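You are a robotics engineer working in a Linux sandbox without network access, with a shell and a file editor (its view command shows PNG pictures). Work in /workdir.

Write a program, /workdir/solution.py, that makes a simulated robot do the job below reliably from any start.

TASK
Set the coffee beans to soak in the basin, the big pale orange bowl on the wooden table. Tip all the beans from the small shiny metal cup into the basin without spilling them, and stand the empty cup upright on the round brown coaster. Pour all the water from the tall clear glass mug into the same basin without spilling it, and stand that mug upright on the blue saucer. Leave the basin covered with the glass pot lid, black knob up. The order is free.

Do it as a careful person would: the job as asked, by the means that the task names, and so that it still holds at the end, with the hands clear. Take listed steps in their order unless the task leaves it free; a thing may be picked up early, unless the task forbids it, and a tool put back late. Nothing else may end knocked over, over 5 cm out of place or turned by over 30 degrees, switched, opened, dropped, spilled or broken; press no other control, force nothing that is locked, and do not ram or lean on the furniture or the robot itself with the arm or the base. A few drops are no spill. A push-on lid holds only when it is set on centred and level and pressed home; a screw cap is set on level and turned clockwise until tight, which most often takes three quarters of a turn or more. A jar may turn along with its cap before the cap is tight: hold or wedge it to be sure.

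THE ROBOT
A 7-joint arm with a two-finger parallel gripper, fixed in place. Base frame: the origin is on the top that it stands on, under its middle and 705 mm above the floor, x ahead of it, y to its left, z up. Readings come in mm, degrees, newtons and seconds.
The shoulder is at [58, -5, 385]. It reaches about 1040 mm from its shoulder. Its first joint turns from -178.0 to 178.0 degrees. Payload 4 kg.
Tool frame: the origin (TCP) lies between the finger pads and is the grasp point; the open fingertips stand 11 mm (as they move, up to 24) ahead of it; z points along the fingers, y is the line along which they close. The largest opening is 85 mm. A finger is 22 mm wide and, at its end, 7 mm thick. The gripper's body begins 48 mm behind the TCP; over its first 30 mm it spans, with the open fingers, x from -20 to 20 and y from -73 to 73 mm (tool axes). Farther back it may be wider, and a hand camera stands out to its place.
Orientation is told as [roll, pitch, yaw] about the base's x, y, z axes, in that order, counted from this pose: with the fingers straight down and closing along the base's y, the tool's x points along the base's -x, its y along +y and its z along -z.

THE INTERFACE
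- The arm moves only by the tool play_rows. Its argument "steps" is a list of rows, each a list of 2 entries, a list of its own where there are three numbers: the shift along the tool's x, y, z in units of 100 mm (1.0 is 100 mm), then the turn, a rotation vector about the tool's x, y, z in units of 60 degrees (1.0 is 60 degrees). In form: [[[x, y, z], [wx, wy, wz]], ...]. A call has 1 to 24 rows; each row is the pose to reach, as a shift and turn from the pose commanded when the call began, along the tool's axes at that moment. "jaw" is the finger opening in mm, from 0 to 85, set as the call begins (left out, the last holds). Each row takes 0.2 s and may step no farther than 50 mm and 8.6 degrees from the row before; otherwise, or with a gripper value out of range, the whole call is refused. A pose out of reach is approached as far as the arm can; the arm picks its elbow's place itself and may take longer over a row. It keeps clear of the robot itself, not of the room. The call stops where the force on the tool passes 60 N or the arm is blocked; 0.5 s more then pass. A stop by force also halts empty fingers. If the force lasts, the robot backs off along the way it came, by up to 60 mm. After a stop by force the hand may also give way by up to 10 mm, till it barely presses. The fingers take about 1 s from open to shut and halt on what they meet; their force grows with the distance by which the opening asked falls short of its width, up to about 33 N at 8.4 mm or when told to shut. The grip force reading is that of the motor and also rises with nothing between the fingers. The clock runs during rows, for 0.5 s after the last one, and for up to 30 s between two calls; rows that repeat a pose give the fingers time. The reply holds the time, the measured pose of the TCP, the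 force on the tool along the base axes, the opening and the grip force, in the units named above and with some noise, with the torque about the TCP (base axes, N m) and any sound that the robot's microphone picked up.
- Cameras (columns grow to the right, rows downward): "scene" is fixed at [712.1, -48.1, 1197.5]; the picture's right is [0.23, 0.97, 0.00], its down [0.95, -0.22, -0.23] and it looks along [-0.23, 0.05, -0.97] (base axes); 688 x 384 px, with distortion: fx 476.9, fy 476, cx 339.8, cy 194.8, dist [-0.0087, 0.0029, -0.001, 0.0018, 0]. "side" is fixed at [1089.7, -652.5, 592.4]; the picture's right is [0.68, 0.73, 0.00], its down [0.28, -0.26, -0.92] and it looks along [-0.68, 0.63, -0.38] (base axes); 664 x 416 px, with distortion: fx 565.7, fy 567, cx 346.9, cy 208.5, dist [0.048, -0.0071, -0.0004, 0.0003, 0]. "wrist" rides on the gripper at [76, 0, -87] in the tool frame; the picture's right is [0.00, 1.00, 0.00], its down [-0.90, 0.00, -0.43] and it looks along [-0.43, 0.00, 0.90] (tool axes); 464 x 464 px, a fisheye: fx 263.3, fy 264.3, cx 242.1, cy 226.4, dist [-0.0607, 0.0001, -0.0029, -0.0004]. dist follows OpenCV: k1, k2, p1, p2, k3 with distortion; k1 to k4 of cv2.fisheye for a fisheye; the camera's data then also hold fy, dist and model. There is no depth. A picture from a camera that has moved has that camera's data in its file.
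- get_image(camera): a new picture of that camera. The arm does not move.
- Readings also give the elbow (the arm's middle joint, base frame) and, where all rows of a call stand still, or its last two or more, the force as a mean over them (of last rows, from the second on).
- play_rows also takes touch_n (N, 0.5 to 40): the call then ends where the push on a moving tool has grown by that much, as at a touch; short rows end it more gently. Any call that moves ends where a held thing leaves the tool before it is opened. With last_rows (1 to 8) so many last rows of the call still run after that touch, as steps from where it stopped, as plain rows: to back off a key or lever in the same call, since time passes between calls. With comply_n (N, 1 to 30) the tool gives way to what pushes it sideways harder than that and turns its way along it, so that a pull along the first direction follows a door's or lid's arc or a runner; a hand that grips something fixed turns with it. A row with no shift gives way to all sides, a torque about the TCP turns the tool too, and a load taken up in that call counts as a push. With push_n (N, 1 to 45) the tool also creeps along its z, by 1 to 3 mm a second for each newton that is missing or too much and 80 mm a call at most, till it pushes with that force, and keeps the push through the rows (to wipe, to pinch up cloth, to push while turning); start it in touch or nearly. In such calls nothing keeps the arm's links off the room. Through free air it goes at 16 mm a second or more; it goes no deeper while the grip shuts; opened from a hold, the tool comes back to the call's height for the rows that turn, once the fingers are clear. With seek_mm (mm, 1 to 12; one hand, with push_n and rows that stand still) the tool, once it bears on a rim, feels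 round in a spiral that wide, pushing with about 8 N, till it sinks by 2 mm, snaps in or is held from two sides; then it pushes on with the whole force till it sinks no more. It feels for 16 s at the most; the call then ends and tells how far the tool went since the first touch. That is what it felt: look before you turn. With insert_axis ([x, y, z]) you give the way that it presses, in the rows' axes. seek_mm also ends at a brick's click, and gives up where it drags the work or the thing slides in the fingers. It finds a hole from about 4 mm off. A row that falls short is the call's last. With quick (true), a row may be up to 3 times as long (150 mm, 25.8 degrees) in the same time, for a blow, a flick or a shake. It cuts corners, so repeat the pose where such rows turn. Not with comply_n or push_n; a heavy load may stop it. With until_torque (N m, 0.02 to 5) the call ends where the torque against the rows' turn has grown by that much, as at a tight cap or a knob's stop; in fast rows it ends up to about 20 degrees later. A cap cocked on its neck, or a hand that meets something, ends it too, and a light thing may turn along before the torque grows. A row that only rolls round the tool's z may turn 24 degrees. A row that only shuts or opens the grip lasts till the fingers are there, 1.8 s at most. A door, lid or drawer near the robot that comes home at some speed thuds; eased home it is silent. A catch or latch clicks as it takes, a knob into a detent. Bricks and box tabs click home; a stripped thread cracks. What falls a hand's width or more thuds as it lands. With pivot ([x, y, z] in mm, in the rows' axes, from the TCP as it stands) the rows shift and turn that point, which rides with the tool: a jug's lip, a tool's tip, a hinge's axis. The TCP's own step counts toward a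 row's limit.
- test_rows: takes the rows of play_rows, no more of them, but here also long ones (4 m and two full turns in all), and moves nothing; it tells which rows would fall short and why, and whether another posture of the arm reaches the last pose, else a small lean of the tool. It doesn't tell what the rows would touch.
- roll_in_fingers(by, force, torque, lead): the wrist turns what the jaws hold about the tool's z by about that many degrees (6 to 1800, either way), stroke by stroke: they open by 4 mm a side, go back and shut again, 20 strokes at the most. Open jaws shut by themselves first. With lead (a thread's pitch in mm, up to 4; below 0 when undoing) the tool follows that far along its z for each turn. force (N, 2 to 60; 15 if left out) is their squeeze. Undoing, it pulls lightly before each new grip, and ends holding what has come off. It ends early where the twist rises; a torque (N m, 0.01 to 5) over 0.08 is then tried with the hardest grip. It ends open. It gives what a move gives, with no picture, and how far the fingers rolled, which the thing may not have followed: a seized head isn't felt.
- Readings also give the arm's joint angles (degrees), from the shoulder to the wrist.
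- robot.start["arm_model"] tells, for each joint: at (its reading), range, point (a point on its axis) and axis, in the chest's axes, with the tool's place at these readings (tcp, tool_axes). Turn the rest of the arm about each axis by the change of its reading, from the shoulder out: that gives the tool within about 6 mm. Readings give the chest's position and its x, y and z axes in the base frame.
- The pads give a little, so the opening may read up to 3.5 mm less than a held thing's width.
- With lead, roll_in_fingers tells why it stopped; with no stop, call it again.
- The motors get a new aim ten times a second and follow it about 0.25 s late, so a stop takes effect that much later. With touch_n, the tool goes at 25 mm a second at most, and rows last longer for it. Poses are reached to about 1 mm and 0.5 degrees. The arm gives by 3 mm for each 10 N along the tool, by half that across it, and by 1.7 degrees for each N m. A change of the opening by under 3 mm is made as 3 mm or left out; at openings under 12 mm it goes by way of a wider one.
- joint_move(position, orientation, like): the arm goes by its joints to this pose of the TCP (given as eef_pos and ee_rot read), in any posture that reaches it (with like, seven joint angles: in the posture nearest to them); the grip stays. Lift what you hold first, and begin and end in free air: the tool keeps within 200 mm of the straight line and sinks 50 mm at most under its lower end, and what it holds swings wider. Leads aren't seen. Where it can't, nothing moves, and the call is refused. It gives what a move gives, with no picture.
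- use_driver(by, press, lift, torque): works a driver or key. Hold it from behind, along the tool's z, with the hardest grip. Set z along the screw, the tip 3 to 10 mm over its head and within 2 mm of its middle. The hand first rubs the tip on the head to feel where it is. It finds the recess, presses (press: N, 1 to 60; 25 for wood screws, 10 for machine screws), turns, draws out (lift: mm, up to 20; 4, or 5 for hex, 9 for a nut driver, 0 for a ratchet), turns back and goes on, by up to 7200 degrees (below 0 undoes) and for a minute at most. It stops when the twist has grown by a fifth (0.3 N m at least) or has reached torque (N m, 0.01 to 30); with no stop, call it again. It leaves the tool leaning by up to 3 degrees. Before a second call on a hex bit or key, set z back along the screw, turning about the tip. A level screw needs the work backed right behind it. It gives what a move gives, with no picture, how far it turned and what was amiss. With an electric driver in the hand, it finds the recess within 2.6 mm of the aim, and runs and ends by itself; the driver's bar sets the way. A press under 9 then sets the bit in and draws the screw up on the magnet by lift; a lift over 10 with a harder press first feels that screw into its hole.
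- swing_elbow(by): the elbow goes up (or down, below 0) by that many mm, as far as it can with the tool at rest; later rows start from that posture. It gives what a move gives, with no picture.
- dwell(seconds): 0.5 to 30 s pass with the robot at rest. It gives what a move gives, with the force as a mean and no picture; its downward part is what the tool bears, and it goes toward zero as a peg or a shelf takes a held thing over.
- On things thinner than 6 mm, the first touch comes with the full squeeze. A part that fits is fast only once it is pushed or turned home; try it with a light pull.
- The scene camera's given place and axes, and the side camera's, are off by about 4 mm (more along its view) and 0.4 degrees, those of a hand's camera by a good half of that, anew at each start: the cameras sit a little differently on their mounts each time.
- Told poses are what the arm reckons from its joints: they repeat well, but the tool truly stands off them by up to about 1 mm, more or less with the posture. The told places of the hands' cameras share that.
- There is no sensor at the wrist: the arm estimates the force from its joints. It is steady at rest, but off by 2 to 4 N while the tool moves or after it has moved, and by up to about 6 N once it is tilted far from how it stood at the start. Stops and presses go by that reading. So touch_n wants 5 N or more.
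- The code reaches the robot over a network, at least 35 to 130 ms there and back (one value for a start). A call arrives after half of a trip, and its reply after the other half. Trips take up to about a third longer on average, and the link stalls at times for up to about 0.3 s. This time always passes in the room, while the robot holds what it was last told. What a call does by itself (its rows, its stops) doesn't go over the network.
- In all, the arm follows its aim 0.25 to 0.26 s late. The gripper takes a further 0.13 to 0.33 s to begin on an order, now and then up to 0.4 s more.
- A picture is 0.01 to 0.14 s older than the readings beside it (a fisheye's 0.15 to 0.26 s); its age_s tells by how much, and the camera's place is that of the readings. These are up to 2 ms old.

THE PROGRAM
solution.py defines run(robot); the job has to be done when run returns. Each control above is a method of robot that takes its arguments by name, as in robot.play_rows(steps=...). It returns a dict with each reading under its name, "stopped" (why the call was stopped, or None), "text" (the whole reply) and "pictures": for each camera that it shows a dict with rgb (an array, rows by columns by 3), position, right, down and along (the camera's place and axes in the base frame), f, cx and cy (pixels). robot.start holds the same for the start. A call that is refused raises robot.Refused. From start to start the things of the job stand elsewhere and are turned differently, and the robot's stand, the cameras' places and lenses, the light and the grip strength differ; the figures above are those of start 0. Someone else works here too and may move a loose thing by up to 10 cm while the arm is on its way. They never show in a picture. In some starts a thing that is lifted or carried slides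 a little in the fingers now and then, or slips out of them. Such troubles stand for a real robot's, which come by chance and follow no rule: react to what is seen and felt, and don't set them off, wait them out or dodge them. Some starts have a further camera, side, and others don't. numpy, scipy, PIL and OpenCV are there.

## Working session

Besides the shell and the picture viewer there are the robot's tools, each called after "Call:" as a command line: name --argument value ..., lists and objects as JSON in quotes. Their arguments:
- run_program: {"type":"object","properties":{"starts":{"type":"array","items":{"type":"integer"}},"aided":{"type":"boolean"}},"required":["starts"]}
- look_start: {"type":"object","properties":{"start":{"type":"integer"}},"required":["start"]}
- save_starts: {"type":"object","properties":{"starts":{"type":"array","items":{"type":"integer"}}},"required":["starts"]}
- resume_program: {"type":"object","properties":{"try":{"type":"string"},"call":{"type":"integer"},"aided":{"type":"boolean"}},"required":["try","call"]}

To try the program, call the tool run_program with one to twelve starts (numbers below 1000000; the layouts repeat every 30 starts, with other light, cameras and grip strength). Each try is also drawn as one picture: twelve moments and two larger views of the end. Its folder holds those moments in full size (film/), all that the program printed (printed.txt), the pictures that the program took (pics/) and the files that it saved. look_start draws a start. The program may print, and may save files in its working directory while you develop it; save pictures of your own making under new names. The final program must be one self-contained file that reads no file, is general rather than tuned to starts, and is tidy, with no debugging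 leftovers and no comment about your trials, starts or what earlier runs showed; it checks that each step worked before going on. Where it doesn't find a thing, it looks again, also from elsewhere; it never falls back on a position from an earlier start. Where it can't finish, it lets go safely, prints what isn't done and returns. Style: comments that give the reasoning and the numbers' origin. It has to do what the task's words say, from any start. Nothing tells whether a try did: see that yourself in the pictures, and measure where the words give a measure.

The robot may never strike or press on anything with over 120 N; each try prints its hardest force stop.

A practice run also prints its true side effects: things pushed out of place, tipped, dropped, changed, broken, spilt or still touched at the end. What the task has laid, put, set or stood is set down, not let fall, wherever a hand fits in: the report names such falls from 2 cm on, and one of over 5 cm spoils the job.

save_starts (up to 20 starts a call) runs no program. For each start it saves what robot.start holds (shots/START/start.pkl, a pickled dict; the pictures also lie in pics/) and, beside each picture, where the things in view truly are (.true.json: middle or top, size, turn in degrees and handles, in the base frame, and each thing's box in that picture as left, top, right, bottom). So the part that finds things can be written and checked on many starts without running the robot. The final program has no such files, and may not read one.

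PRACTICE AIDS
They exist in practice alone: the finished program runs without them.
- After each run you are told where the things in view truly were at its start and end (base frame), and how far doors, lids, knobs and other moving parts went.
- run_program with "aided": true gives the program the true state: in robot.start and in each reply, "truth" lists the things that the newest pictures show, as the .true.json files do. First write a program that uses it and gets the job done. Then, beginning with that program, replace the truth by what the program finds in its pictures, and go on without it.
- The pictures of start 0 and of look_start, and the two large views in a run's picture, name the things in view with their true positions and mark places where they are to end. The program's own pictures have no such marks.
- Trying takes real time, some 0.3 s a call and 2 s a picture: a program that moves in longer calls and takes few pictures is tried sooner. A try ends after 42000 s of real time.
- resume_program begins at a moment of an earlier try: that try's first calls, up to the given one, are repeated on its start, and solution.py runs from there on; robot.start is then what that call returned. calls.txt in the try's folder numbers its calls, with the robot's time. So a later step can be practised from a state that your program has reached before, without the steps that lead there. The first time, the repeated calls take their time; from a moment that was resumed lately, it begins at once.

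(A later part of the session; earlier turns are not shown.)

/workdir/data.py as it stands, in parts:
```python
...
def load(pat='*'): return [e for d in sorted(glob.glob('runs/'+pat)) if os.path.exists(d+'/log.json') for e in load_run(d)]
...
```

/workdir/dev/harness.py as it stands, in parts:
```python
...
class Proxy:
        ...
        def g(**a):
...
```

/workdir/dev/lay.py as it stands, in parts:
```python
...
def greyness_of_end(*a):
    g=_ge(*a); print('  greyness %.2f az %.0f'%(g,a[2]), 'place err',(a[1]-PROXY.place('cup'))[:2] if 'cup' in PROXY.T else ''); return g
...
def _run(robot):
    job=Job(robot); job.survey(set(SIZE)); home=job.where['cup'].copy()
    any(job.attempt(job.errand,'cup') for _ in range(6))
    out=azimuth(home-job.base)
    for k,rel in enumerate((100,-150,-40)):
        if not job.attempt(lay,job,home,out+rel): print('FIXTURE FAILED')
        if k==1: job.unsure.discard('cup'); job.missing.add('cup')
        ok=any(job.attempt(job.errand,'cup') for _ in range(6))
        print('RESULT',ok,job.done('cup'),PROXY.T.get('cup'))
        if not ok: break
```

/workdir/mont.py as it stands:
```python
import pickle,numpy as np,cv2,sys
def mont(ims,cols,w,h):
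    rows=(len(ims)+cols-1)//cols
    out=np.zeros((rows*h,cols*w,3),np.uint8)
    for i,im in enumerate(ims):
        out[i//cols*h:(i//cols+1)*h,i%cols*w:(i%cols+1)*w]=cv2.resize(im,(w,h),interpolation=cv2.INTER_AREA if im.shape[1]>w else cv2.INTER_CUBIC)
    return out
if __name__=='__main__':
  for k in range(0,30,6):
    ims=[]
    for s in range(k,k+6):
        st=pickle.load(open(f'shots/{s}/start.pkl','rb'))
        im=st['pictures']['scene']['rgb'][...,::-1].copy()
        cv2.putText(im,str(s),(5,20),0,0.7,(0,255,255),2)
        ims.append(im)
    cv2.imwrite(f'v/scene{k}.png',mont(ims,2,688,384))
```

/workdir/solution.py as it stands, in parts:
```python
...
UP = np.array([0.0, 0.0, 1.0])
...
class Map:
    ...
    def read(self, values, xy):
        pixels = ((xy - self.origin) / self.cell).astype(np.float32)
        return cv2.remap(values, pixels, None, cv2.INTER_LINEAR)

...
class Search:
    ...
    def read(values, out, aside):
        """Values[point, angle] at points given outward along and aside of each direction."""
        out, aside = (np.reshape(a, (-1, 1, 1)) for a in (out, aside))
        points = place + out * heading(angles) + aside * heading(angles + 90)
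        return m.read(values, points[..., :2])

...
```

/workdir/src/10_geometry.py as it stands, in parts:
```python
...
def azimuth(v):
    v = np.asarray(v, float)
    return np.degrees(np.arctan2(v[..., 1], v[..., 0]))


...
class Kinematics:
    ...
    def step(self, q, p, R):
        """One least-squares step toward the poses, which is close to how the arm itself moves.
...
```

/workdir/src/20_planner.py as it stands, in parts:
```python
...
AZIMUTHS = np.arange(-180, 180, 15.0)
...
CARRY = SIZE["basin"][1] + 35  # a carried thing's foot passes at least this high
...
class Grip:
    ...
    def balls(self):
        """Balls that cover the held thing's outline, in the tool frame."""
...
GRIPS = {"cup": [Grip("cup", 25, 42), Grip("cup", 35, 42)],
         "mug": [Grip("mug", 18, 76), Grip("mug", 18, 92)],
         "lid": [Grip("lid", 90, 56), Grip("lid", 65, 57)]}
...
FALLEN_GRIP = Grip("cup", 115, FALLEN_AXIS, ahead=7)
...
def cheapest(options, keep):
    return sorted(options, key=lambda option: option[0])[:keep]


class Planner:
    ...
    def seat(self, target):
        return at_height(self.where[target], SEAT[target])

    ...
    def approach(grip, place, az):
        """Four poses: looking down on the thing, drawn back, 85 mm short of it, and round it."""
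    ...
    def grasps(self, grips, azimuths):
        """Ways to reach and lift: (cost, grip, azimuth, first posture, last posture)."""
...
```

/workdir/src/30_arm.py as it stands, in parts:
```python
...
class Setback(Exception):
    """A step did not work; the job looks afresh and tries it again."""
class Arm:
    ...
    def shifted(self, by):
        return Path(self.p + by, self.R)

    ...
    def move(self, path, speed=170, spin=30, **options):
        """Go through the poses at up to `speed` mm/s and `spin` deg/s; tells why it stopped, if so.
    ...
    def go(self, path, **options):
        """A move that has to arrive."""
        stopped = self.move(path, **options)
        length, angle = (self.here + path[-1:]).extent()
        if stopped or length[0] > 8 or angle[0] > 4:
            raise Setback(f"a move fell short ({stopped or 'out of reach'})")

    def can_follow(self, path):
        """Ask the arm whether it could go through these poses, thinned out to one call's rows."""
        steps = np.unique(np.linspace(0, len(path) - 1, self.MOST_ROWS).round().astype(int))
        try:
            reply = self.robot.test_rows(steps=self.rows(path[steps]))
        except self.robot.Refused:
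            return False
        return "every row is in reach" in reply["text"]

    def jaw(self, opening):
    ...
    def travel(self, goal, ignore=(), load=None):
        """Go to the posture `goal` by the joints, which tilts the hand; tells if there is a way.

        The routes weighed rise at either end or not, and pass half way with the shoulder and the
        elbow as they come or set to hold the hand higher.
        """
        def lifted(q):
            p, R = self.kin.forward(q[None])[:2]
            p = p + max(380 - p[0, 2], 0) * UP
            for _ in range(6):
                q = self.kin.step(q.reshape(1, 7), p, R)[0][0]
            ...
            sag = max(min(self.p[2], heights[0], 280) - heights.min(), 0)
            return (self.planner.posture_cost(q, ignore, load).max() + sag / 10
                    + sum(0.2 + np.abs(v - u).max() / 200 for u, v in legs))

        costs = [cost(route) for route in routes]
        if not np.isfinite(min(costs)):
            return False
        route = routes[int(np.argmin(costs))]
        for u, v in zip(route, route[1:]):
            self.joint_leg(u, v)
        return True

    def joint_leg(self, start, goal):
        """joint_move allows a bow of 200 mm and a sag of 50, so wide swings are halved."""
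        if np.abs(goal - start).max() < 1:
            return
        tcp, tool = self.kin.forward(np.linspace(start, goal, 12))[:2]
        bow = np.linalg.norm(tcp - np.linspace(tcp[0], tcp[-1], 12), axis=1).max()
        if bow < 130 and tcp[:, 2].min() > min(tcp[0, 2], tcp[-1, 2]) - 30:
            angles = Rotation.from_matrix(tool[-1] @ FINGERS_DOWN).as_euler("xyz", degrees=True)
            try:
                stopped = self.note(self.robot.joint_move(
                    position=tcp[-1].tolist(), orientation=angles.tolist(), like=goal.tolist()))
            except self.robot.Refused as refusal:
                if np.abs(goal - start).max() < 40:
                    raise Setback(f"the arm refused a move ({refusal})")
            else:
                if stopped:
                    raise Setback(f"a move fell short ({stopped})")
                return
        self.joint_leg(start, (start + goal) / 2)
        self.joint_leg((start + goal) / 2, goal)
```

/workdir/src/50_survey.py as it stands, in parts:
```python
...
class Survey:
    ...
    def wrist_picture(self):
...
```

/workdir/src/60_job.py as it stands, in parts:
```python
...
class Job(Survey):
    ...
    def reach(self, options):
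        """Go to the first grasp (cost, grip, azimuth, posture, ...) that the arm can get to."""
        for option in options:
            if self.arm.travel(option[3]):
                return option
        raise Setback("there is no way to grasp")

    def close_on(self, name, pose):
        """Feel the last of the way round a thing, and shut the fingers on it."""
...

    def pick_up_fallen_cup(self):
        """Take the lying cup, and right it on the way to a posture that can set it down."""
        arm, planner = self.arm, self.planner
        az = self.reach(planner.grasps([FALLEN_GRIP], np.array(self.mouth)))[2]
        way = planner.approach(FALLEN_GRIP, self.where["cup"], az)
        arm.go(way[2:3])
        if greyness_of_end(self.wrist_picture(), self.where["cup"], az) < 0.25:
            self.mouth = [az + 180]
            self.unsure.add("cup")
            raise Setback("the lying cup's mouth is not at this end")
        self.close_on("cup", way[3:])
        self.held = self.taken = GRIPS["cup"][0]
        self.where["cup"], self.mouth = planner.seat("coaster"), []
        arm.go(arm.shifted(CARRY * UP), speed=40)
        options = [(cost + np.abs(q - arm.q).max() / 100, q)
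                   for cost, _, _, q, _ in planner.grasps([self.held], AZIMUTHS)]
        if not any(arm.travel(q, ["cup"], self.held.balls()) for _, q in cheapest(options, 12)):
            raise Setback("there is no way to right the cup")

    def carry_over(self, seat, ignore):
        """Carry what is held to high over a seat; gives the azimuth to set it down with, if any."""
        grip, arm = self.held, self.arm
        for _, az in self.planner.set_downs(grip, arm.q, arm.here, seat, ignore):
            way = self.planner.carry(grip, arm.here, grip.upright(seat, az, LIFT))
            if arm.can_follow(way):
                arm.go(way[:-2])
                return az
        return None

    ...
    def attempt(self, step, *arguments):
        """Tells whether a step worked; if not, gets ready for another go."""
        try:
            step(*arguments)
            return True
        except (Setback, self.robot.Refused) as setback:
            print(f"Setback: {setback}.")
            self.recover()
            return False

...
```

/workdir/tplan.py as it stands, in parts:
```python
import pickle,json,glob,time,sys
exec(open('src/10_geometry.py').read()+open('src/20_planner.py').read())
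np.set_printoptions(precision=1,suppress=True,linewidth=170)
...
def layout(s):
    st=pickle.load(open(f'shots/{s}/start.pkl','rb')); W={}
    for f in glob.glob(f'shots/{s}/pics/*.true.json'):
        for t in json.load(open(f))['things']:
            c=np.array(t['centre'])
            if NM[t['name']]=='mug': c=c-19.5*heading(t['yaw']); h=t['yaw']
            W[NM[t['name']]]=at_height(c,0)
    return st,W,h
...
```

Call:
run_program --starts '[4,27]' --aided true

```text
start 4: the program ran to its end; ended at 190 s after 86 calls; force stops 0; side effects: bean cup tipped; bean cup was dropped, not set down; picture: runs/019_start4/film.png
truly, at the start (base frame, mm): cup of coffee beans middle [269.0, 522.0, 35.0], turned -172.0 degrees; popcorn bowl middle [446.0, 376.0, 43.0], turned -176.0 degrees; cork coaster middle [187.0, 770.0, 3.0], turned -174.0 degrees; glass mug middle [424.0, -79.0, 75.0], turned 25.0 degrees; saucer middle [454.0, 125.0, 8.0], turned -40.0 degrees; glass pot lid middle [150.0, 350.0, 28.0], turned -90.0 degrees
truly, at the end (base frame, mm): cup of coffee beans middle [160.0, 868.0, 30.0], turned -132.0 degrees; popcorn bowl middle [446.0, 376.0, 43.0], turned -176.0 degrees; cork coaster middle [187.0, 770.0, 3.0], turned -174.0 degrees; glass mug middle [424.0, -79.0, 75.0], turned 25.0 degrees; saucer middle [454.0, 125.0, 8.0], turned -40.0 degrees; glass pot lid middle [150.0, 350.0, 28.0], turned -90.0 degrees; coffee dripper middle [-6.0, 1078.0, 159.0], turned -10.0 degrees; coffee pad middle [100.0, 1025.0, 18.0], turned 180.0 degrees; coffee mill crank middle [210.0, 1187.0, 198.0], turned to 0.0 degrees (shut 0.0, open 360.0); coffee pad middle [100.0, 1025.0, 6.0], turned 180.0 degrees; coffee mill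 middle [210.0, 1120.0, 83.0], turned 90.0 degrees; coffee carafe middle [-3.0, 1077.0, 58.0], turned -10.0 degrees; coffee mill drawer middle [233.0, 1120.0, 32.0], slid to 0.0 (shut 0.0, open 75.0)
truly, parts that move: coffee mill drawer slides from 0 (shut) to 75 (open) mm: 0 at the start, 0 to 0 on the way, 0 at the end; coffee mill crank turns from 0 (shut) to 360 (open) degrees: 0 at the start, 0 to 0 on the way, 0 at the end
cate_fallen_cup locate score 0.64 off [-38.9  30.7] err [-4.2  2.7]
    [64] 151.6 joint <genexpr> [352.2 476.8 337. ] F[1.7 0.1 0.2] gap 85.0 0.1  
  search cup locate inspect score 0.29 off [-4.4  3.7] err [-8.5  6.6]
  search cup locate_fallen_cup locate score 0.69 off [ 0.6 -2.6] err [-3.4  0.2]
    [66] 154.8 joint reach [208.6 537.6 165.9] F[-0.5  1.1 -0.8] gap 85.0 0.0  
    [67] 156.1 play_ pick_up_fallen_cup [235.9 529.1 106.5] F[1.1 1.2 0.3] gap 85.0 0.0  
  greyness 0.52 az 164 place err [-3.6  0.7]
    [69] 160.3 play_ close_on [269.9 520.6  31.1] F[-0.9  1.1  0.7] gap 85.0 0.0  
    [70] 163.1 play_ close_on [269.6 520.7  31.3] F[-0.9  1.2  0.5] gap 61.9 19.4  
    [71] 167.3 play_ pick_up_fallen_cup [269.  520.7 152. ] F[ 0.8  0.5 -2.2] gap 54.7 19.5 rel [32.   0.5  6.3] tilt 87 / 90  
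    [72] 170.4 joint <genexpr> [180.5 712.5 468. ] F[-0.1 -0.5  2.9] gap 22.0 1.3 rel [ 326.9  208.  -230.3] tilt 78 / 50 the held thing left the tool; the commanded pose is now the measured one 
Setback: a move fell short (the held thing left the tool; the commanded pose is now the measured one).
    [73] 172.4 play_ recover [182.1 711.5 459.2] F[ 0.6  0.5 -0.2] gap 0.0 14.6 rel [ 352.6  178.7 -230.2] tilt 87 / 50  
    [74] 175.6 play_ recover [182.1 711.5 459.2] F[ 0.7  0.4 -0.2] gap 85.3 0.1  
    [76] 177.7 joint <genexpr> [208.2 666.7 319.1] F[ 0.7  2.8 -0.2] gap 85.3 0.1  
  search cup locate inspect score 0.53 off [-47.1  -4.8] err [ -25.  -161.3]
  search cup locate_fallen_cup locate score 0.23 off [-48.2 -19.4] err [ -26.1 -175.9]
    [78] 179.2 play_ rise [208.1 666.6 340.1] F[ 0.2  1.9 -0.7] gap 85.3 0.0  
    [79] 183.4 play_ views [-306.5  577.1  340.4] F[ 0.4  1.6 -0.7] gap 85.3 0.1  
  search cup seek_missing survey score 0.64 off [ 60.5 993. ] err [-39.5 124.8]
  search cup seek_missing survey score 0.76 off [ 91.4 873.3] err [-8.6  5.1]
    [81] 187.9 joint <genexpr> [157.8 862.4 314.9] F[0.  1.9 0. ] gap 85.3 0.0  
  search cup locate inspect score 0.62 off [-40.  -41.9] err [-48.6 -36.8]
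  search cup locate_fallen_cup locate score 0.78 off [ 7.1 -3.3] err [-1.5  1.8]
Setback: there is no way to grasp.
Setback: there is no way to grasp.
Setback: there is no way to grasp.
Setback: there is no way to grasp.
Setback: there is no way to grasp.
RESULT False False {'name': 'cup of coffee beans', 'centre': [160.0, 868.0, 30.0], 'size': [64.0, 62.0, 70.0], 'yaw': -132.0, 'tilt': 87, 'foot_top_z': [-15.0, 75.0]}
END sim 187.9 calls 86 real 380 cpu 30

start 27: the program ran to its end; ended at 391 s after 148 calls; force stops 0; side effects: bean cup is still touched; picture: runs/019_start27/film.png
truly, at the start (base frame, mm): cup of coffee beans middle [400.0, 206.0, 35.0], turned 23.0 degrees; popcorn bowl middle [474.0, -210.0, 43.0], turned -77.0 degrees; cork coaster middle [228.0, 81.0, 3.0], turned 55.0 degrees; glass mug middle [529.0, -504.0, 75.0], turned -82.0 degrees; saucer middle [317.0, -586.0, 8.0], turned -139.0 degrees; glass pot lid middle [27.0, -309.0, 28.0], turned 92.0 degrees
truly, at the end (base frame, mm): cup of coffee beans middle [-229.0, -448.0, 409.0], turned -109.0 degrees; popcorn bowl middle [474.0, -210.0, 43.0], turned -77.0 degrees; cork coaster middle [228.0, 81.0, 3.0], turned 55.0 degrees; glass mug middle [529.0, -504.0, 75.0], turned -82.0 degrees; saucer middle [317.0, -586.0, 8.0], turned -139.0 degrees; glass pot lid middle [27.0, -309.0, 28.0], turned 92.0 degrees
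truly, parts that move: coffee mill drawer slides from 0 (shut) to 75 (open) mm: 0 at the start, 0 to 0 on the way, 0 at the end; coffee mill crank turns from 0 (shut) to 360 (open) degrees: 0 at the start, 0 to 0 on the way, 0 at the end
16.2] err [198.6 964.4]
  search cup seek_missing survey score 0.34 off [-133.9  -81.3] err [155.1 366.9]
  search cup seek_missing survey score 0.39 off [-90.3 516.5] err [198.7 964.7]
  search cup seek_missing survey score 0.35 off [-134.3  -81.2] err [154.7 366.9]
  search cup seek_missing survey score 0.39 off [-90.4 516.5] err [198.6 964.7]
  search cup seek_missing survey score 0.34 off [ 18.5 219.2] err [307.5 667.3]
  search cup seek_missing survey score 0.40 off [-90.4 516.2] err [198.6 964.4]
  search cup seek_missing survey score 0.34 off [-133.9  -81.3] err [155.1 366.9]
  search cup seek_missing survey score 0.39 off [-90.3 516.5] err [198.7 964.7]
  search cup seek_missing survey score 0.35 off [-134.3  -81.2] err [154.7 366.9]
Setback: not found: cup.
    [136] 373.5 play_ recover [-228.4 -445.5  417.5] F[-0.4  0.4 -4.1] gap 61.6 27.1 rel [ 2.5 -0.2 -8.5] tilt 0 / 0  
    [137] 374.7 play_ recover [-228.2 -445.6  417.6] F[ 0.4  0.7 -3.7] gap 61.6 26.8 rel [ 2.5 -0.4 -8.6] tilt 0 / 0  
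  search cup seek_missing survey score 0.40 off [-90.5 516.2] err [198.5 964.4]
  search cup seek_missing survey score 0.35 off [-134.1  -81.4] err [154.9 366.8]
Setback: not found: cup.
    [139] 379.1 play_ recover [-228.3 -445.5  417.5] F[ 0.3  0.6 -3.8] gap 61.6 27.0 rel [ 2.6 -0.3 -8.5] tilt 0 / 0  
    [140] 380.3 play_ recover [-228.5 -445.5  417.4] F[-0.1  1.1 -3.7] gap 61.6 26.0 rel [ 2.5 -0.  -8.4] tilt 1 / 0  
  search cup seek_missing survey score 0.40 off [-90.3 516.7] err [198.7 964.8]
  search cup seek_missing survey score 0.35 off [-134.   -80.9] err [155.  367.2]
Setback: not found: cup.
    [142] 384.6 play_ recover [-228.5 -445.5  417.4] F[ 0.   1.2 -3.8] gap 61.6 26.8 rel [ 2.5 -0.  -8.4] tilt 1 / 0  
    [143] 385.8 play_ recover [-228.5 -445.5  417.4] F[-0.2  1.2 -4. ] gap 61.6 26.7 rel [ 2.5 -0.  -8.4] tilt 1 / 0  
  search cup seek_missing survey score 0.39 off [-90.6 516.9] err [198.4 965.1]
  search cup seek_missing survey score 0.34 off [-133.8  -80.7] err [155.2 367.5]
Setback: not found: cup.
    [145] 390.2 play_ recover [-228.5 -445.5  417.4] F[ 0.1  1.2 -3.9] gap 61.6 26.9 rel [ 2.5 -0.  -8.4] tilt 1 / 0  
    [146] 391.4 play_ recover [-228.6 -445.5  417.3] F[-1.4  1.9 -4. ] gap 61.6 26.6 rel [ 2.6  0.  -8.3] tilt 0 / 0  
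RESULT False False {'name': 'cup of coffee beans', 'centre': [-229.0, -448.0, 409.0], 'size': [64.0, 62.0, 70.0], 'yaw': -109.0, 'tilt': 0, 'foot_top_z': [374.0, 444.0]}
END sim 391.4 calls 146 real 795 cpu 88
```

```bash
cd /workdir; for s in 4 27; do echo == $s; awk '/LAY|FIXTURE/{f=1} f' runs/019_start$s/printed.txt | grep -v "search cup seek_missing" | head -75 | cut -c1-210; done
```

```text
== 4
LAY mouth at 167.52996659179297 [274.7 518.9   0. ]
    [55] 134.7 play_ lay [232.9 528.  106.7] F[ 0.   1.4 -0.9] gap 61.9 19.9 rel [  1.7   0.4 -12.5] tilt 90 / 90  
    [56] 139.0 play_ lay [268.6 520.8  32.5] F[1.7 1.5 1.7] gap 61.6 19.6 rel [  2.4   0.3 -11.7] tilt 87 / 90  
    [57] 141.6 play_ lay [267.9 520.7  30.2] F[ 0.2  0.7 -0.1] gap 85.0 0.2 rel [  0.2   1.  -12.6] tilt 87 / 90  
    [58] 143.2 play_ lay [231.9 528.3 107.2] F[ 1.2  0.9 -1.6] gap 85.0 0.1  
    [59] 145.3 play_ recover [203.6 534.7 170.6] F[ 1.6  1.6 -1.9] gap 85.0 0.1  
    [60] 147.1 play_ rise [203.4 534.6 260.7] F[ 1.2  0.9 -1.4] gap 85.0 0.1  
    [62] 150.0 joint <genexpr> [390.9 445.  336.8] F[-0.4  1.2  0. ] gap 85.0 0.0  
  search cup locate inspect score 0.31 off [-40.8  29.9] err [-6.1  1.8]
  search cup locate_fallen_cup locate score 0.64 off [-38.9  30.7] err [-4.2  2.7]
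    [64] 151.6 joint <genexpr> [352.2 476.8 337. ] F[1.7 0.1 0.2] gap 85.0 0.1  
  search cup locate inspect score 0.29 off [-4.4  3.7] err [-8.5  6.6]
  search cup locate_fallen_cup locate score 0.69 off [ 0.6 -2.6] err [-3.4  0.2]
    [66] 154.8 joint reach [208.6 537.6 165.9] F[-0.5  1.1 -0.8] gap 85.0 0.0  
    [67] 156.1 play_ pick_up_fallen_cup [235.9 529.1 106.5] F[1.1 1.2 0.3] gap 85.0 0.0  
  greyness 0.52 az 164 place err [-3.6  0.7]
    [69] 160.3 play_ close_on [269.9 520.6  31.1] F[-0.9  1.1  0.7] gap 85.0 0.0  
    [70] 163.1 play_ close_on [269.6 520.7  31.3] F[-0.9  1.2  0.5] gap 61.9 19.4  
    [71] 167.3 play_ pick_up_fallen_cup [269.  520.7 152. ] F[ 0.8  0.5 -2.2] gap 54.7 19.5 rel [32.   0.5  6.3] tilt 87 / 90  
    [72] 170.4 joint <genexpr> [180.5 712.5 468. ] F[-0.1 -0.5  2.9] gap 22.0 1.3 rel [ 326.9  208.  -230.3] tilt 78 / 50 the held thing left the tool; the commanded pose is now the measured one 
Setback: a move fell short (the held thing left the tool; the commanded pose is now the measured one).
    [73] 172.4 play_ recover [182.1 711.5 459.2] F[ 0.6  0.5 -0.2] gap 0.0 14.6 rel [ 352.6  178.7 -230.2] tilt 87 / 50  
    [74] 175.6 play_ recover [182.1 711.5 459.2] F[ 0.7  0.4 -0.2] gap 85.3 0.1  
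    [76] 177.7 joint <genexpr> [208.2 666.7 319.1] F[ 0.7  2.8 -0.2] gap 85.3 0.1  
  search cup locate inspect score 0.53 off [-47.1  -4.8] err [ -25.  -161.3]
  search cup locate_fallen_cup locate score 0.23 off [-48.2 -19.4] err [ -26.1 -175.9]
    [78] 179.2 play_ rise [208.1 666.6 340.1] F[ 0.2  1.9 -0.7] gap 85.3 0.0  
    [79] 183.4 play_ views [-306.5  577.1  340.4] F[ 0.4  1.6 -0.7] gap 85.3 0.1  
    [81] 187.9 joint <genexpr> [157.8 862.4 314.9] F[0.  1.9 0. ] gap 85.3 0.0  
  search cup locate inspect score 0.62 off [-40.  -41.9] err [-48.6 -36.8]
  search cup locate_fallen_cup locate score 0.78 off [ 7.1 -3.3] err [-1.5  1.8]
Setback: there is no way to grasp.
Setback: there is no way to grasp.
Setback: there is no way to grasp.
Setback: there is no way to grasp.
Setback: there is no way to grasp.
RESULT False False {'name': 'cup of coffee beans', 'centre': [160.0, 868.0, 30.0], 'size': [64.0, 62.0, 70.0], 'yaw': -132.0, 'tilt': 87, 'foot_top_z': [-15.0, 75.0]}
END sim 187.9 calls 86 real 380 cpu 30
== 27
LAY mouth at 130.44304447173766 [402.  201.2   0. ]
    [62] 166.7 play_ lay [373.5 234.  107.3] F[ 2.3 -1.1 -1.3] gap 60.8 26.2 rel [ 3.3  0.5 -7.5] tilt 90 / 90  
    [63] 171.2 play_ lay [396.9 207.5  33.1] F[ 0.7 -1.7  0.7] gap 60.4 25.4 rel [ 3.1  0.4 -6.8] tilt 87 / 90 stopped in row 17: the force on the tool changed by as much as was asked; the commanded po 
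    [64] 173.8 play_ lay [396.8 207.6  33.4] F[ 0.4 -1.2  0.7] gap 85.2 0.0 rel [ 3.4 -2.4 -6.7] tilt 87 / 90  
    [65] 175.4 play_ lay [373.8 233.8 107.1] F[-0.1 -1.1  1. ] gap 85.2 0.1  
    [66] 177.6 play_ recover [354.7 256.6 170.9] F[ 2.4  0.1 -0.8] gap 85.2 0.0  
    [67] 179.4 play_ rise [354.9 256.5 259.8] F[ 1.9 -2.3  0.3] gap 85.2 0.2  
    [69] 181.9 joint <genexpr> [397.8  94.3 336.8] F[ 0.3 -0.4 -0.3] gap 85.2 0.1  
  search cup locate inspect score 0.38 off [-50.5  27.8] err [-11.6  -5.1]
  search cup locate_fallen_cup locate score 0.73 off [-41.3  35.7] err [-2.3  2.8]
    [71] 184.6 joint <genexpr> [399.8 118.8 336.4] F[ 2.1  0.8 -0.2] gap 85.2 0.0  
  search cup locate inspect score 0.39 off [-12.1  -9.1] err [-15.6  -6.4]
  search cup locate_fallen_cup locate score 0.78 off [ 2.2 -4.2] err [-1.4 -1.5]
    [73] 190.5 joint reach [437.6  98.  344.7] F[-0.6  2.  -0.2] gap 85.2 0.1  
    [74] 195.9 joint reach [446.9 149.2 166. ] F[-0.3 -1.1 -1.9] gap 85.2 0.1  
    [75] 197.3 play_ pick_up_fallen_cup [428.2 169.2 106.7] F[ 0.8  0.1 -0.3] gap 85.2 0.1  
  greyness -0.14 az 312 place err [-2.9 -2.5]
Setback: the lying cup's mouth is not at this end.
    [77] 199.6 play_ recover [449.  147.4 170.5] F[ 0.9 -0.3 -0.2] gap 85.2 0.0  
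    [78] 201.4 play_ rise [449.4 146.9 259.5] F[ 0.9  0.7 -1.7] gap 85.2 0.0  
    [80] 204.0 joint <genexpr> [311.5 201.8 336.6] F[ 0.8 -0.7  0.9] gap 85.2 0.0  
  search cup locate inspect score 0.40 off [-12.3   4.3] err [-15.2   1.8]
  search cup locate_fallen_cup locate score 0.80 off [5.  8.7] err [2.1 6.2]
    [82] 210.2 joint reach [356.9 261.1 165.8] F[ 1.3  0.3 -0.2] gap 85.2 0.1  
    [83] 211.6 play_ pick_up_fallen_cup [375.6 241.6 106.9] F[ 0.7  0.  -0.6] gap 85.2 0.1  
  greyness 0.55 az 492 place err [1.1 5.3]
    [85] 215.9 play_ close_on [399.7 214.6  30.7] F[ 0.   0.5 -0.9] gap 85.2 0.0  
    [86] TRUTH cup moved during play_rows [403.0, 204.0, 30.0] -> [406.0, 206.0, 29.0] yaw 51.0 58.0 tilt 87
    [86] 218.6 play_ close_on [400.  214.9  30.6] F[ 1.9  1.8 -0.4] gap 62.0 26.6  
    [87] 222.8 play_ pick_up_fallen_cup [399.9 214.7 151.2] F[-0.1  0.7 -0.7] gap 62.0 26.7 rel [  1.2   1.4 -10.5] tilt 87 / 90  
    [88] 227.4 joint <genexpr> [567.5 209.8 433.2] F[ 4.7  0.7 -0.3] gap 62.0 26.8 rel [  1.1   1.  -11. ] tilt 93 / 97  
    [89] 233.1 joint <genexpr> [240.2  70.  141.2] F[ 0.5 -1.5 -2.1] gap 62.0 26.5 rel [  1.7   0.8 -10.3] tilt 17 / 20  
  fit [-4.4 -0.6 -1.7  3.8] dip 25 height 42 ahead 0
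    [92] 235.8 play_ carry_over [229.5  82.  165.9] F[ 2.5 -0.8 -2.4] gap 62.0 26.4 rel [  1.    1.1 -10.9] tilt 4 / 0  
    [93] 238.4 play_ confirm [280.6 -96.1 196.2] F[ 3.3  1.1 -0.1] gap 62.0 26.5 rel [  1.8   0.6 -10.8] tilt 27 / 30  
  fit [0. 0. 0. 3.] dip 25 height 45 ahead 3
  search coaster locate confirm score 0.86 off [-7.3 -2.3] err [-3.2 -4.1]
    [95] 241.9 play_ confirm [229.9  83.  166.3] F[ 1.5 -0.2 -1.4] gap 62.0 26.7 rel [  1.2   1.4 -10.3] tilt 4 / 1  
    [96] 243.9 play_ come_down [223.4  79.   81.4] F[ 2.3  0.  -1.3] gap 62.0 26.8 rel [  1.1   1.  -10.4] tilt 4 / 0  
  fit [ 0.  -0.5  0.4  4.4] dip 25 height 45 ahead 3
    [98] 248.7 play_ touch_down [222.3  80.8  51.7] F[ 2.2 -0.6 -1.1] gap 61.6 26.5 rel [ 0.3  0.1 -9.7] tilt 0 / 0 stopped in row 17: the force on the tool changed by as much as was asked; the commanded po 
    [99] 251.1 play_ let_go [222.5  80.   51.5] F[ 2.1 -0.4 -0.3] gap 85.2 0.0  
    [100] 253.3 play_ put_on_target [277.2  25.2  88.2] F[ 2.6 -0.1  0. ] gap 85.2 0.0  
  search coaster locate put_on_target score 0.86 off [5.8 0.1] err [ 2.9 -3.4]
    [102] 255.4 play_ put_on_target [233.1  69.3 141. ] F[ 2.2 -0.7  0.5] gap 85.2 0.0  
  search cup locate put_on_target score 0.90 off [-2.2  0.1] err [ 0.8 -2.4]
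  search cup locate_fallen_cup locate score 0.35 off [10.9 -6.1] err [14.  -8.6]
RESULT True True {'name': 'cup of coffee beans', 'centre': [222.0, 80.0, 41.0], 'size': [64.0, 62.0, 70.0], 'yaw': 127.0, 'tilt': 0, 'foot_top_z': [6.0, 76.0]}
  GRASP [(0.9, 'cup', 25, 42, None, 135, array([-19.7,  70.9,  -1.5, 112. , 154.2, -61.8,  -0.1])), (1.0, 'cup', 25, 42, None, 135, array([  5.6,  76.7,  32.2, 112.9, 131.6, -82.6,  27.9]))]
    [104] 256.7 joint reach [232.1  68.9 140.9] F[ 2.2 -1.2  0.2] gap 85.2 0.1  
  search cup locate grasp score 0.92 off [-1.2 -0.2] err [ 0.4 -2.4]
  search cup locate_fallen_cup locate score 0.35 off [10.9 -6.2] err [12.6 -8.5]
    [106] 258.8 play_ grasp [277.9  23.1  83.5] F[ 2.5  0.7 -0.3] gap 85.2 0.1  
  search cup check_still_there grasp score 0.95 off [-1.3  0.7] err [-0.1 -1.8]
    [108] 263.1 play_ close_on [223.7  78.   48.3] F[ 3.3  1.  -2.6] gap 85.2 0.1  
    [109] 265.7 play_ close_on [223.4  77.9  49.2] F[3.8 0.6 1. ] gap 61.6 26.4  
  shifts [-0.4 -0.6 -0.8] [-1.6  3.6  0. ]
    [110] 268.9 play_ lay [223.2  77.2 169.8] F[ 3.3  0.9 -0.8] gap 61.6 26.5 rel [ 2.8  0.3 -7.8] tilt 0 / 0  
    [111] 274.0 joint <genexpr> [582.4 109.6 414.4] F[ 5.   2.3 -1.5] gap 61.6 27.3 rel [ 2.4 -0.8 -8.2] tilt 11 / 11  
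Setback: the arm refused a move (it found no way there; nothing moved).
    [112] 276.2 play_ recover [582.4 109.4 414.2] F[ 5.1  2.4 -1.5] gap 61.6 26.8 rel [ 2.5 -0.6 -8. ] tilt 11 / 11  
    [113] 277.5 play_ recover [583.1 108.5 413.8] F[ 6.3  1.2 -0.2] gap 61.6 26.7 rel [ 2.4  0.2 -8.8] tilt 0 / 0  
FIXTURE FAILED
    [115] 283.6 play_ views [351.3 446.9 415.6] F[ 2.7 -1.  -1.4] gap 61.6 26.4 rel [ 2.2 -0.4 -8.6] tilt 0 / 0  
    [117] 289.4 play_ views [581.  108.9 415.7] F[ 4.5  0.7 -1. ] gap 61.6 27.1 rel [ 2.3 -0.3 -8.7] tilt 0 / 1  
    [118] 292.9 play_ views [ 506.  -290.1  416.2] F[ 3.8  1.6 -0.2] gap 61.6 26.3 rel [ 2.1 -0.6 -8.2] tilt 0 / 1  
Setback: not found: cup.
    [120] 309.0 play_ recover [ 506.1 -289.9  416.2] F[ 3.7  1.  -0.4] gap 61.6 27.1 rel [ 3.  -0.6 -8.2] tilt 0 / 1  
    [121] 310.2 play_ recover [ 506.1 -289.8  415.9] F[3.9 1.6 0. ] gap 61.6 26.7 rel [ 3.  -0.7 -7.9] tilt 0 / 0  
    [123] 316.3 play_ views [581.4 109.8 415.5] F[ 6.7 -0.9 -0.1] gap 61.6 26.4 rel [ 2.   0.1 -8.5] tilt 0 / 0  
    [125] 322.1 play_ views [ 503.5 -289.8  415.2] F[5.  1.8 1.3] gap 61.6 26.8 rel [ 2.6 -0.8 -8.2] tilt 0 / 0  
    [126] 325.7 play_ views [ 169.5 -520.5  417.7] F[ 3.8  1.3 -0.1] gap 61.6 26.9 rel [ 2.9 -0.1 -8.7] tilt 1 / 0  
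Setback: not found: cup.
    [128] 340.3 play_ recover [ 169.6 -520.5  417.7] F[ 3.9  1.2 -0.1] gap 61.6 26.7 rel [ 2.8 -0.2 -8.7] tilt 1 / 0  
    [129] 341.5 play_ recover [ 169.6 -520.5  417.7] F[4.1 1.2 0. ] gap 61.6 27.0 rel [ 2.8 -0.2 -8.7] tilt 1 / 0  
```

```bash
cd /workdir && grep -l "refused" runs/*/printed.txt; sed -n 108,116p runs/019_start27/calls.txt; cat > t23.py <<'E'
from data import *
import tplan
start=tplan.layout(27)[0]; kin=Kinematics(start)
L=load('019_start27'); e=[e for e in L if e['n']==107][0]
W={k:np.array(v) for k,v in e['where'].items()}; P=Planner(kin,W); home=np.array([402,201.2,0]); W['cup']=home
q=np.array(e['q'])[None]; g=GRIPS['cup'][0]
for p in np.linspace(e['p'],[223.2,77.2,169.8],10):
    for _ in range(3): q=kin.step(q,p[None],e['R'][None])[0]
class R:
    Refused=Exception; start=start
    def joint_move(s,position,orientation,like):
        print(np.round(position),np.round(orientation),np.round(like)); return {**start,'eef_pos':position,'ee_rot':orientation,'joint angles':like,'stopped':None}
start['stopped']=None
arm=Arm(R(),P); arm.q=q[0]; arm.p=np.array([223.2,77.2,169.8]); print(q.round())
az=azimuth(home-kin.shoulder)-150
opts=P.grasps([FALLEN_GRIP],np.array([az])); print([(round(o[0],1),o[3].round()) for o in opts])
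any(arm.travel(o[3],['cup'],g.balls()) for o in opts)
E
OMP_NUM_THREADS=1 python3 t23.py
```

```text
runs/005_start2/printed.txt
runs/010_start1/printed.txt
runs/019_start27/printed.txt
108 263.1 s play_rows
109 265.7 s play_rows
110 268.9 s play_rows
111 274.0 s joint_move
112 276.2 s play_rows
113 277.5 s play_rows
114 277.6 s get_image
115 283.6 s play_rows
116 283.6 s get_image
[[-18.  57.   1. 118. 154. -70.  -2.]]
[]
```

```bash
cd /workdir && sed -i 's/^opts=P.grasps.*$/opts=next(o for o in (P.grasps([FALLEN_GRIP],np.array([az+d])) for d in (0,30,-30,60,-60)) if o); print([(round(o[0],1),o[2],o[3].round()) for o in opts])/' t23.py && OMP_NUM_THREADS=1 python3 t23.py; grep -B4 -A4 refused runs/010_start1/printed.txt | cut -c1-200
```

```text
[[-18.  57.   1. 118. 154. -70.  -2.]]
[(np.float64(1.2), np.float64(-89.55343592149913), array([ -36.,   46.,  -52.,  124.,   26.,   23., -118.])), (np.float64(1.2), np.float64(-89.55343592149913), array([ -36.,   46.,  -52.,  124., -154.,  -23.,   61.])), (np.float64(1.2), np.float64(-89.55343592149913), array([ 37.,  43.,  54., 127., -72.,  63., -22.])), (np.float64(3.6), np.float64(-89.55343592149913), array([ 37.,  43.,  54., 127., 108., -63., 158.]))]
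[582. 108. 414.] [   8.   55. -139.] [-27.  11. -26. 121.  90. -23. -60.]
[403. 131. 166.] [  0. -25.  90.] [ -36.   46.  -52.  124.   26.   23. -118.]
  handle 10.0 err -117
  OVERRIDE handle
  GRASP [(5.8, 'cup', 35, 42, None, -75), (5.8, 'cup', 35, 42, None, -90)]
    [5] 21.2 joint <genexpr> [ 365.5 -593.6 1032.8] F[ 0.1 -1.3  0.4] gap 85.1 0.2  
Looking again: the arm refused a move (it found no way there; nothing moved).
  stock {'saucer': 9, 'lid': 14, 'cup': 19, 'basin': 15, 'coaster': 18, 'mug': 2} missing set() unsure set()
  GRASP [(5.8, 'cup', 35, 42, None, -75), (5.8, 'cup', 35, 42, None, -90)]
    [7] 31.3 joint travel [ 859.5 -340.8  565.1] F[ 0.9 -2.2  0.8] gap 85.1 0.0  
    [8] 33.6 joint joint_leg [760.4 -45.  241.9] F[ 1.1 -1.4  1. ] gap 85.1 0.0  
```

```bash
cd /workdir && python3 - <<'E'
def sub(f,a,b):
    s=open(f).read(); assert s.count(a)==1,(f,a,s.count(a)); open(f,'w').write(s.replace(a,b))
P,A,S,J='src/20_planner.py','src/30_arm.py','src/50_survey.py','src/60_job.py'
sub(A,'''        for u, v in zip(route, route[1:]):
            self.joint_leg(u, v)
        return True
''','''        return all(self.joint_leg(u, v) for u, v in zip(route, route[1:]))
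''')
sub(A,'''        """joint_move allows a bow of 200 mm and a sag of 50, so wide swings are halved."""
        if np.abs(goal - start).max() < 1:
            return
''','''        """Tells whether the arm got there.

        joint_move allows a bow of 200 mm and a sag of 50, so wide swings are halved.
        """
        if np.abs(goal - start).max() < 1:
            return True
''')
sub(A,'''            except self.robot.Refused as refusal:
                if np.abs(goal - start).max() < 40:
                    raise Setback(f"the arm refused a move ({refusal})")
''','''            except self.robot.Refused:
                if np.abs(goal - start).max() < 40:
                    return False
''')
sub(A,'''                return
        self.joint_leg(start, (start + goal) / 2)
        self.joint_leg((start + goal) / 2, goal)
''','''                return True
        half = (start + goal) / 2
        return self.joint_leg(start, half) and self.joint_leg(half, goal)
''')
sub(A,'''        """Go to the posture `goal` by the joints, which tilts the hand; tells if there is a way.
''','''        """Go to the posture `goal` by the joints, which tilts the hand; tells if it got there.
''')
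s=open(J).read(); a=s.index('    def pick_up_fallen_cup'); b=s.index('    def carry_over')
s=s[:a]+'''    def pick_up_fallen_cup(self):
        """Take the lying cup, and right it on the way to a posture that can set it down."""
        arm, planner = self.arm, self.planner
        az = self.reach(planner.grasps([FALLEN_GRIP], np.array(self.mouth)))[2]
        way = planner.approach(FALLEN_GRIP, self.where["cup"], az)
        self.unsure.add("cup")  # whatever goes wrong from here on, it is measured afresh
        arm.go(way[2:3])
        if greyness_of_end(self.wrist_picture(), self.where["cup"], az) < 0.25:
            self.mouth = [az + 180]
            raise Setback("the lying cup's mouth is not at this end")
        self.close_on("cup", way[3:])
        self.mouth, width = [], arm.gap
        arm.go(arm.shifted(CARRY * UP), speed=40)
        if arm.gap < width - 2:  # the pads are past its widest part, so it is laid down again
            arm.move(way[3:], speed=40, touch_n=6)
            raise Setback("the lying cup has slid in the fingers")
        self.held = self.taken = GRIPS["cup"][0]
        self.where["cup"] = planner.seat("coaster")
        self.unsure.discard("cup")
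        options = [(cost + np.abs(q - arm.q).max() / 100, q)
                   for cost, _, _, q, _ in planner.grasps([self.held], AZIMUTHS)]
        if not any(arm.travel(q, ["cup"], self.held.balls()) for _, q in cheapest(options, 12)):
            raise Setback("there is no way to right the cup")

'''+s[b:]
open(J,'w').write(s)
E
sed -i "s/if not job.attempt(lay,job,home,out+rel): print('FIXTURE FAILED')/if not job.attempt(lay,job,home,out+rel): print('FIXTURE FAILED'); job.attempt(job.errand,'cup'); continue/; s/enumerate((100,-150,-40))/enumerate((-140,-70,20))/" dev/lay.py
awk 'length>100' src/*.py; cat src/*.py dev/harness.py dev/lay.py > solution.py; python3 -m py_compile solution.py
```

```text
(no output)
```

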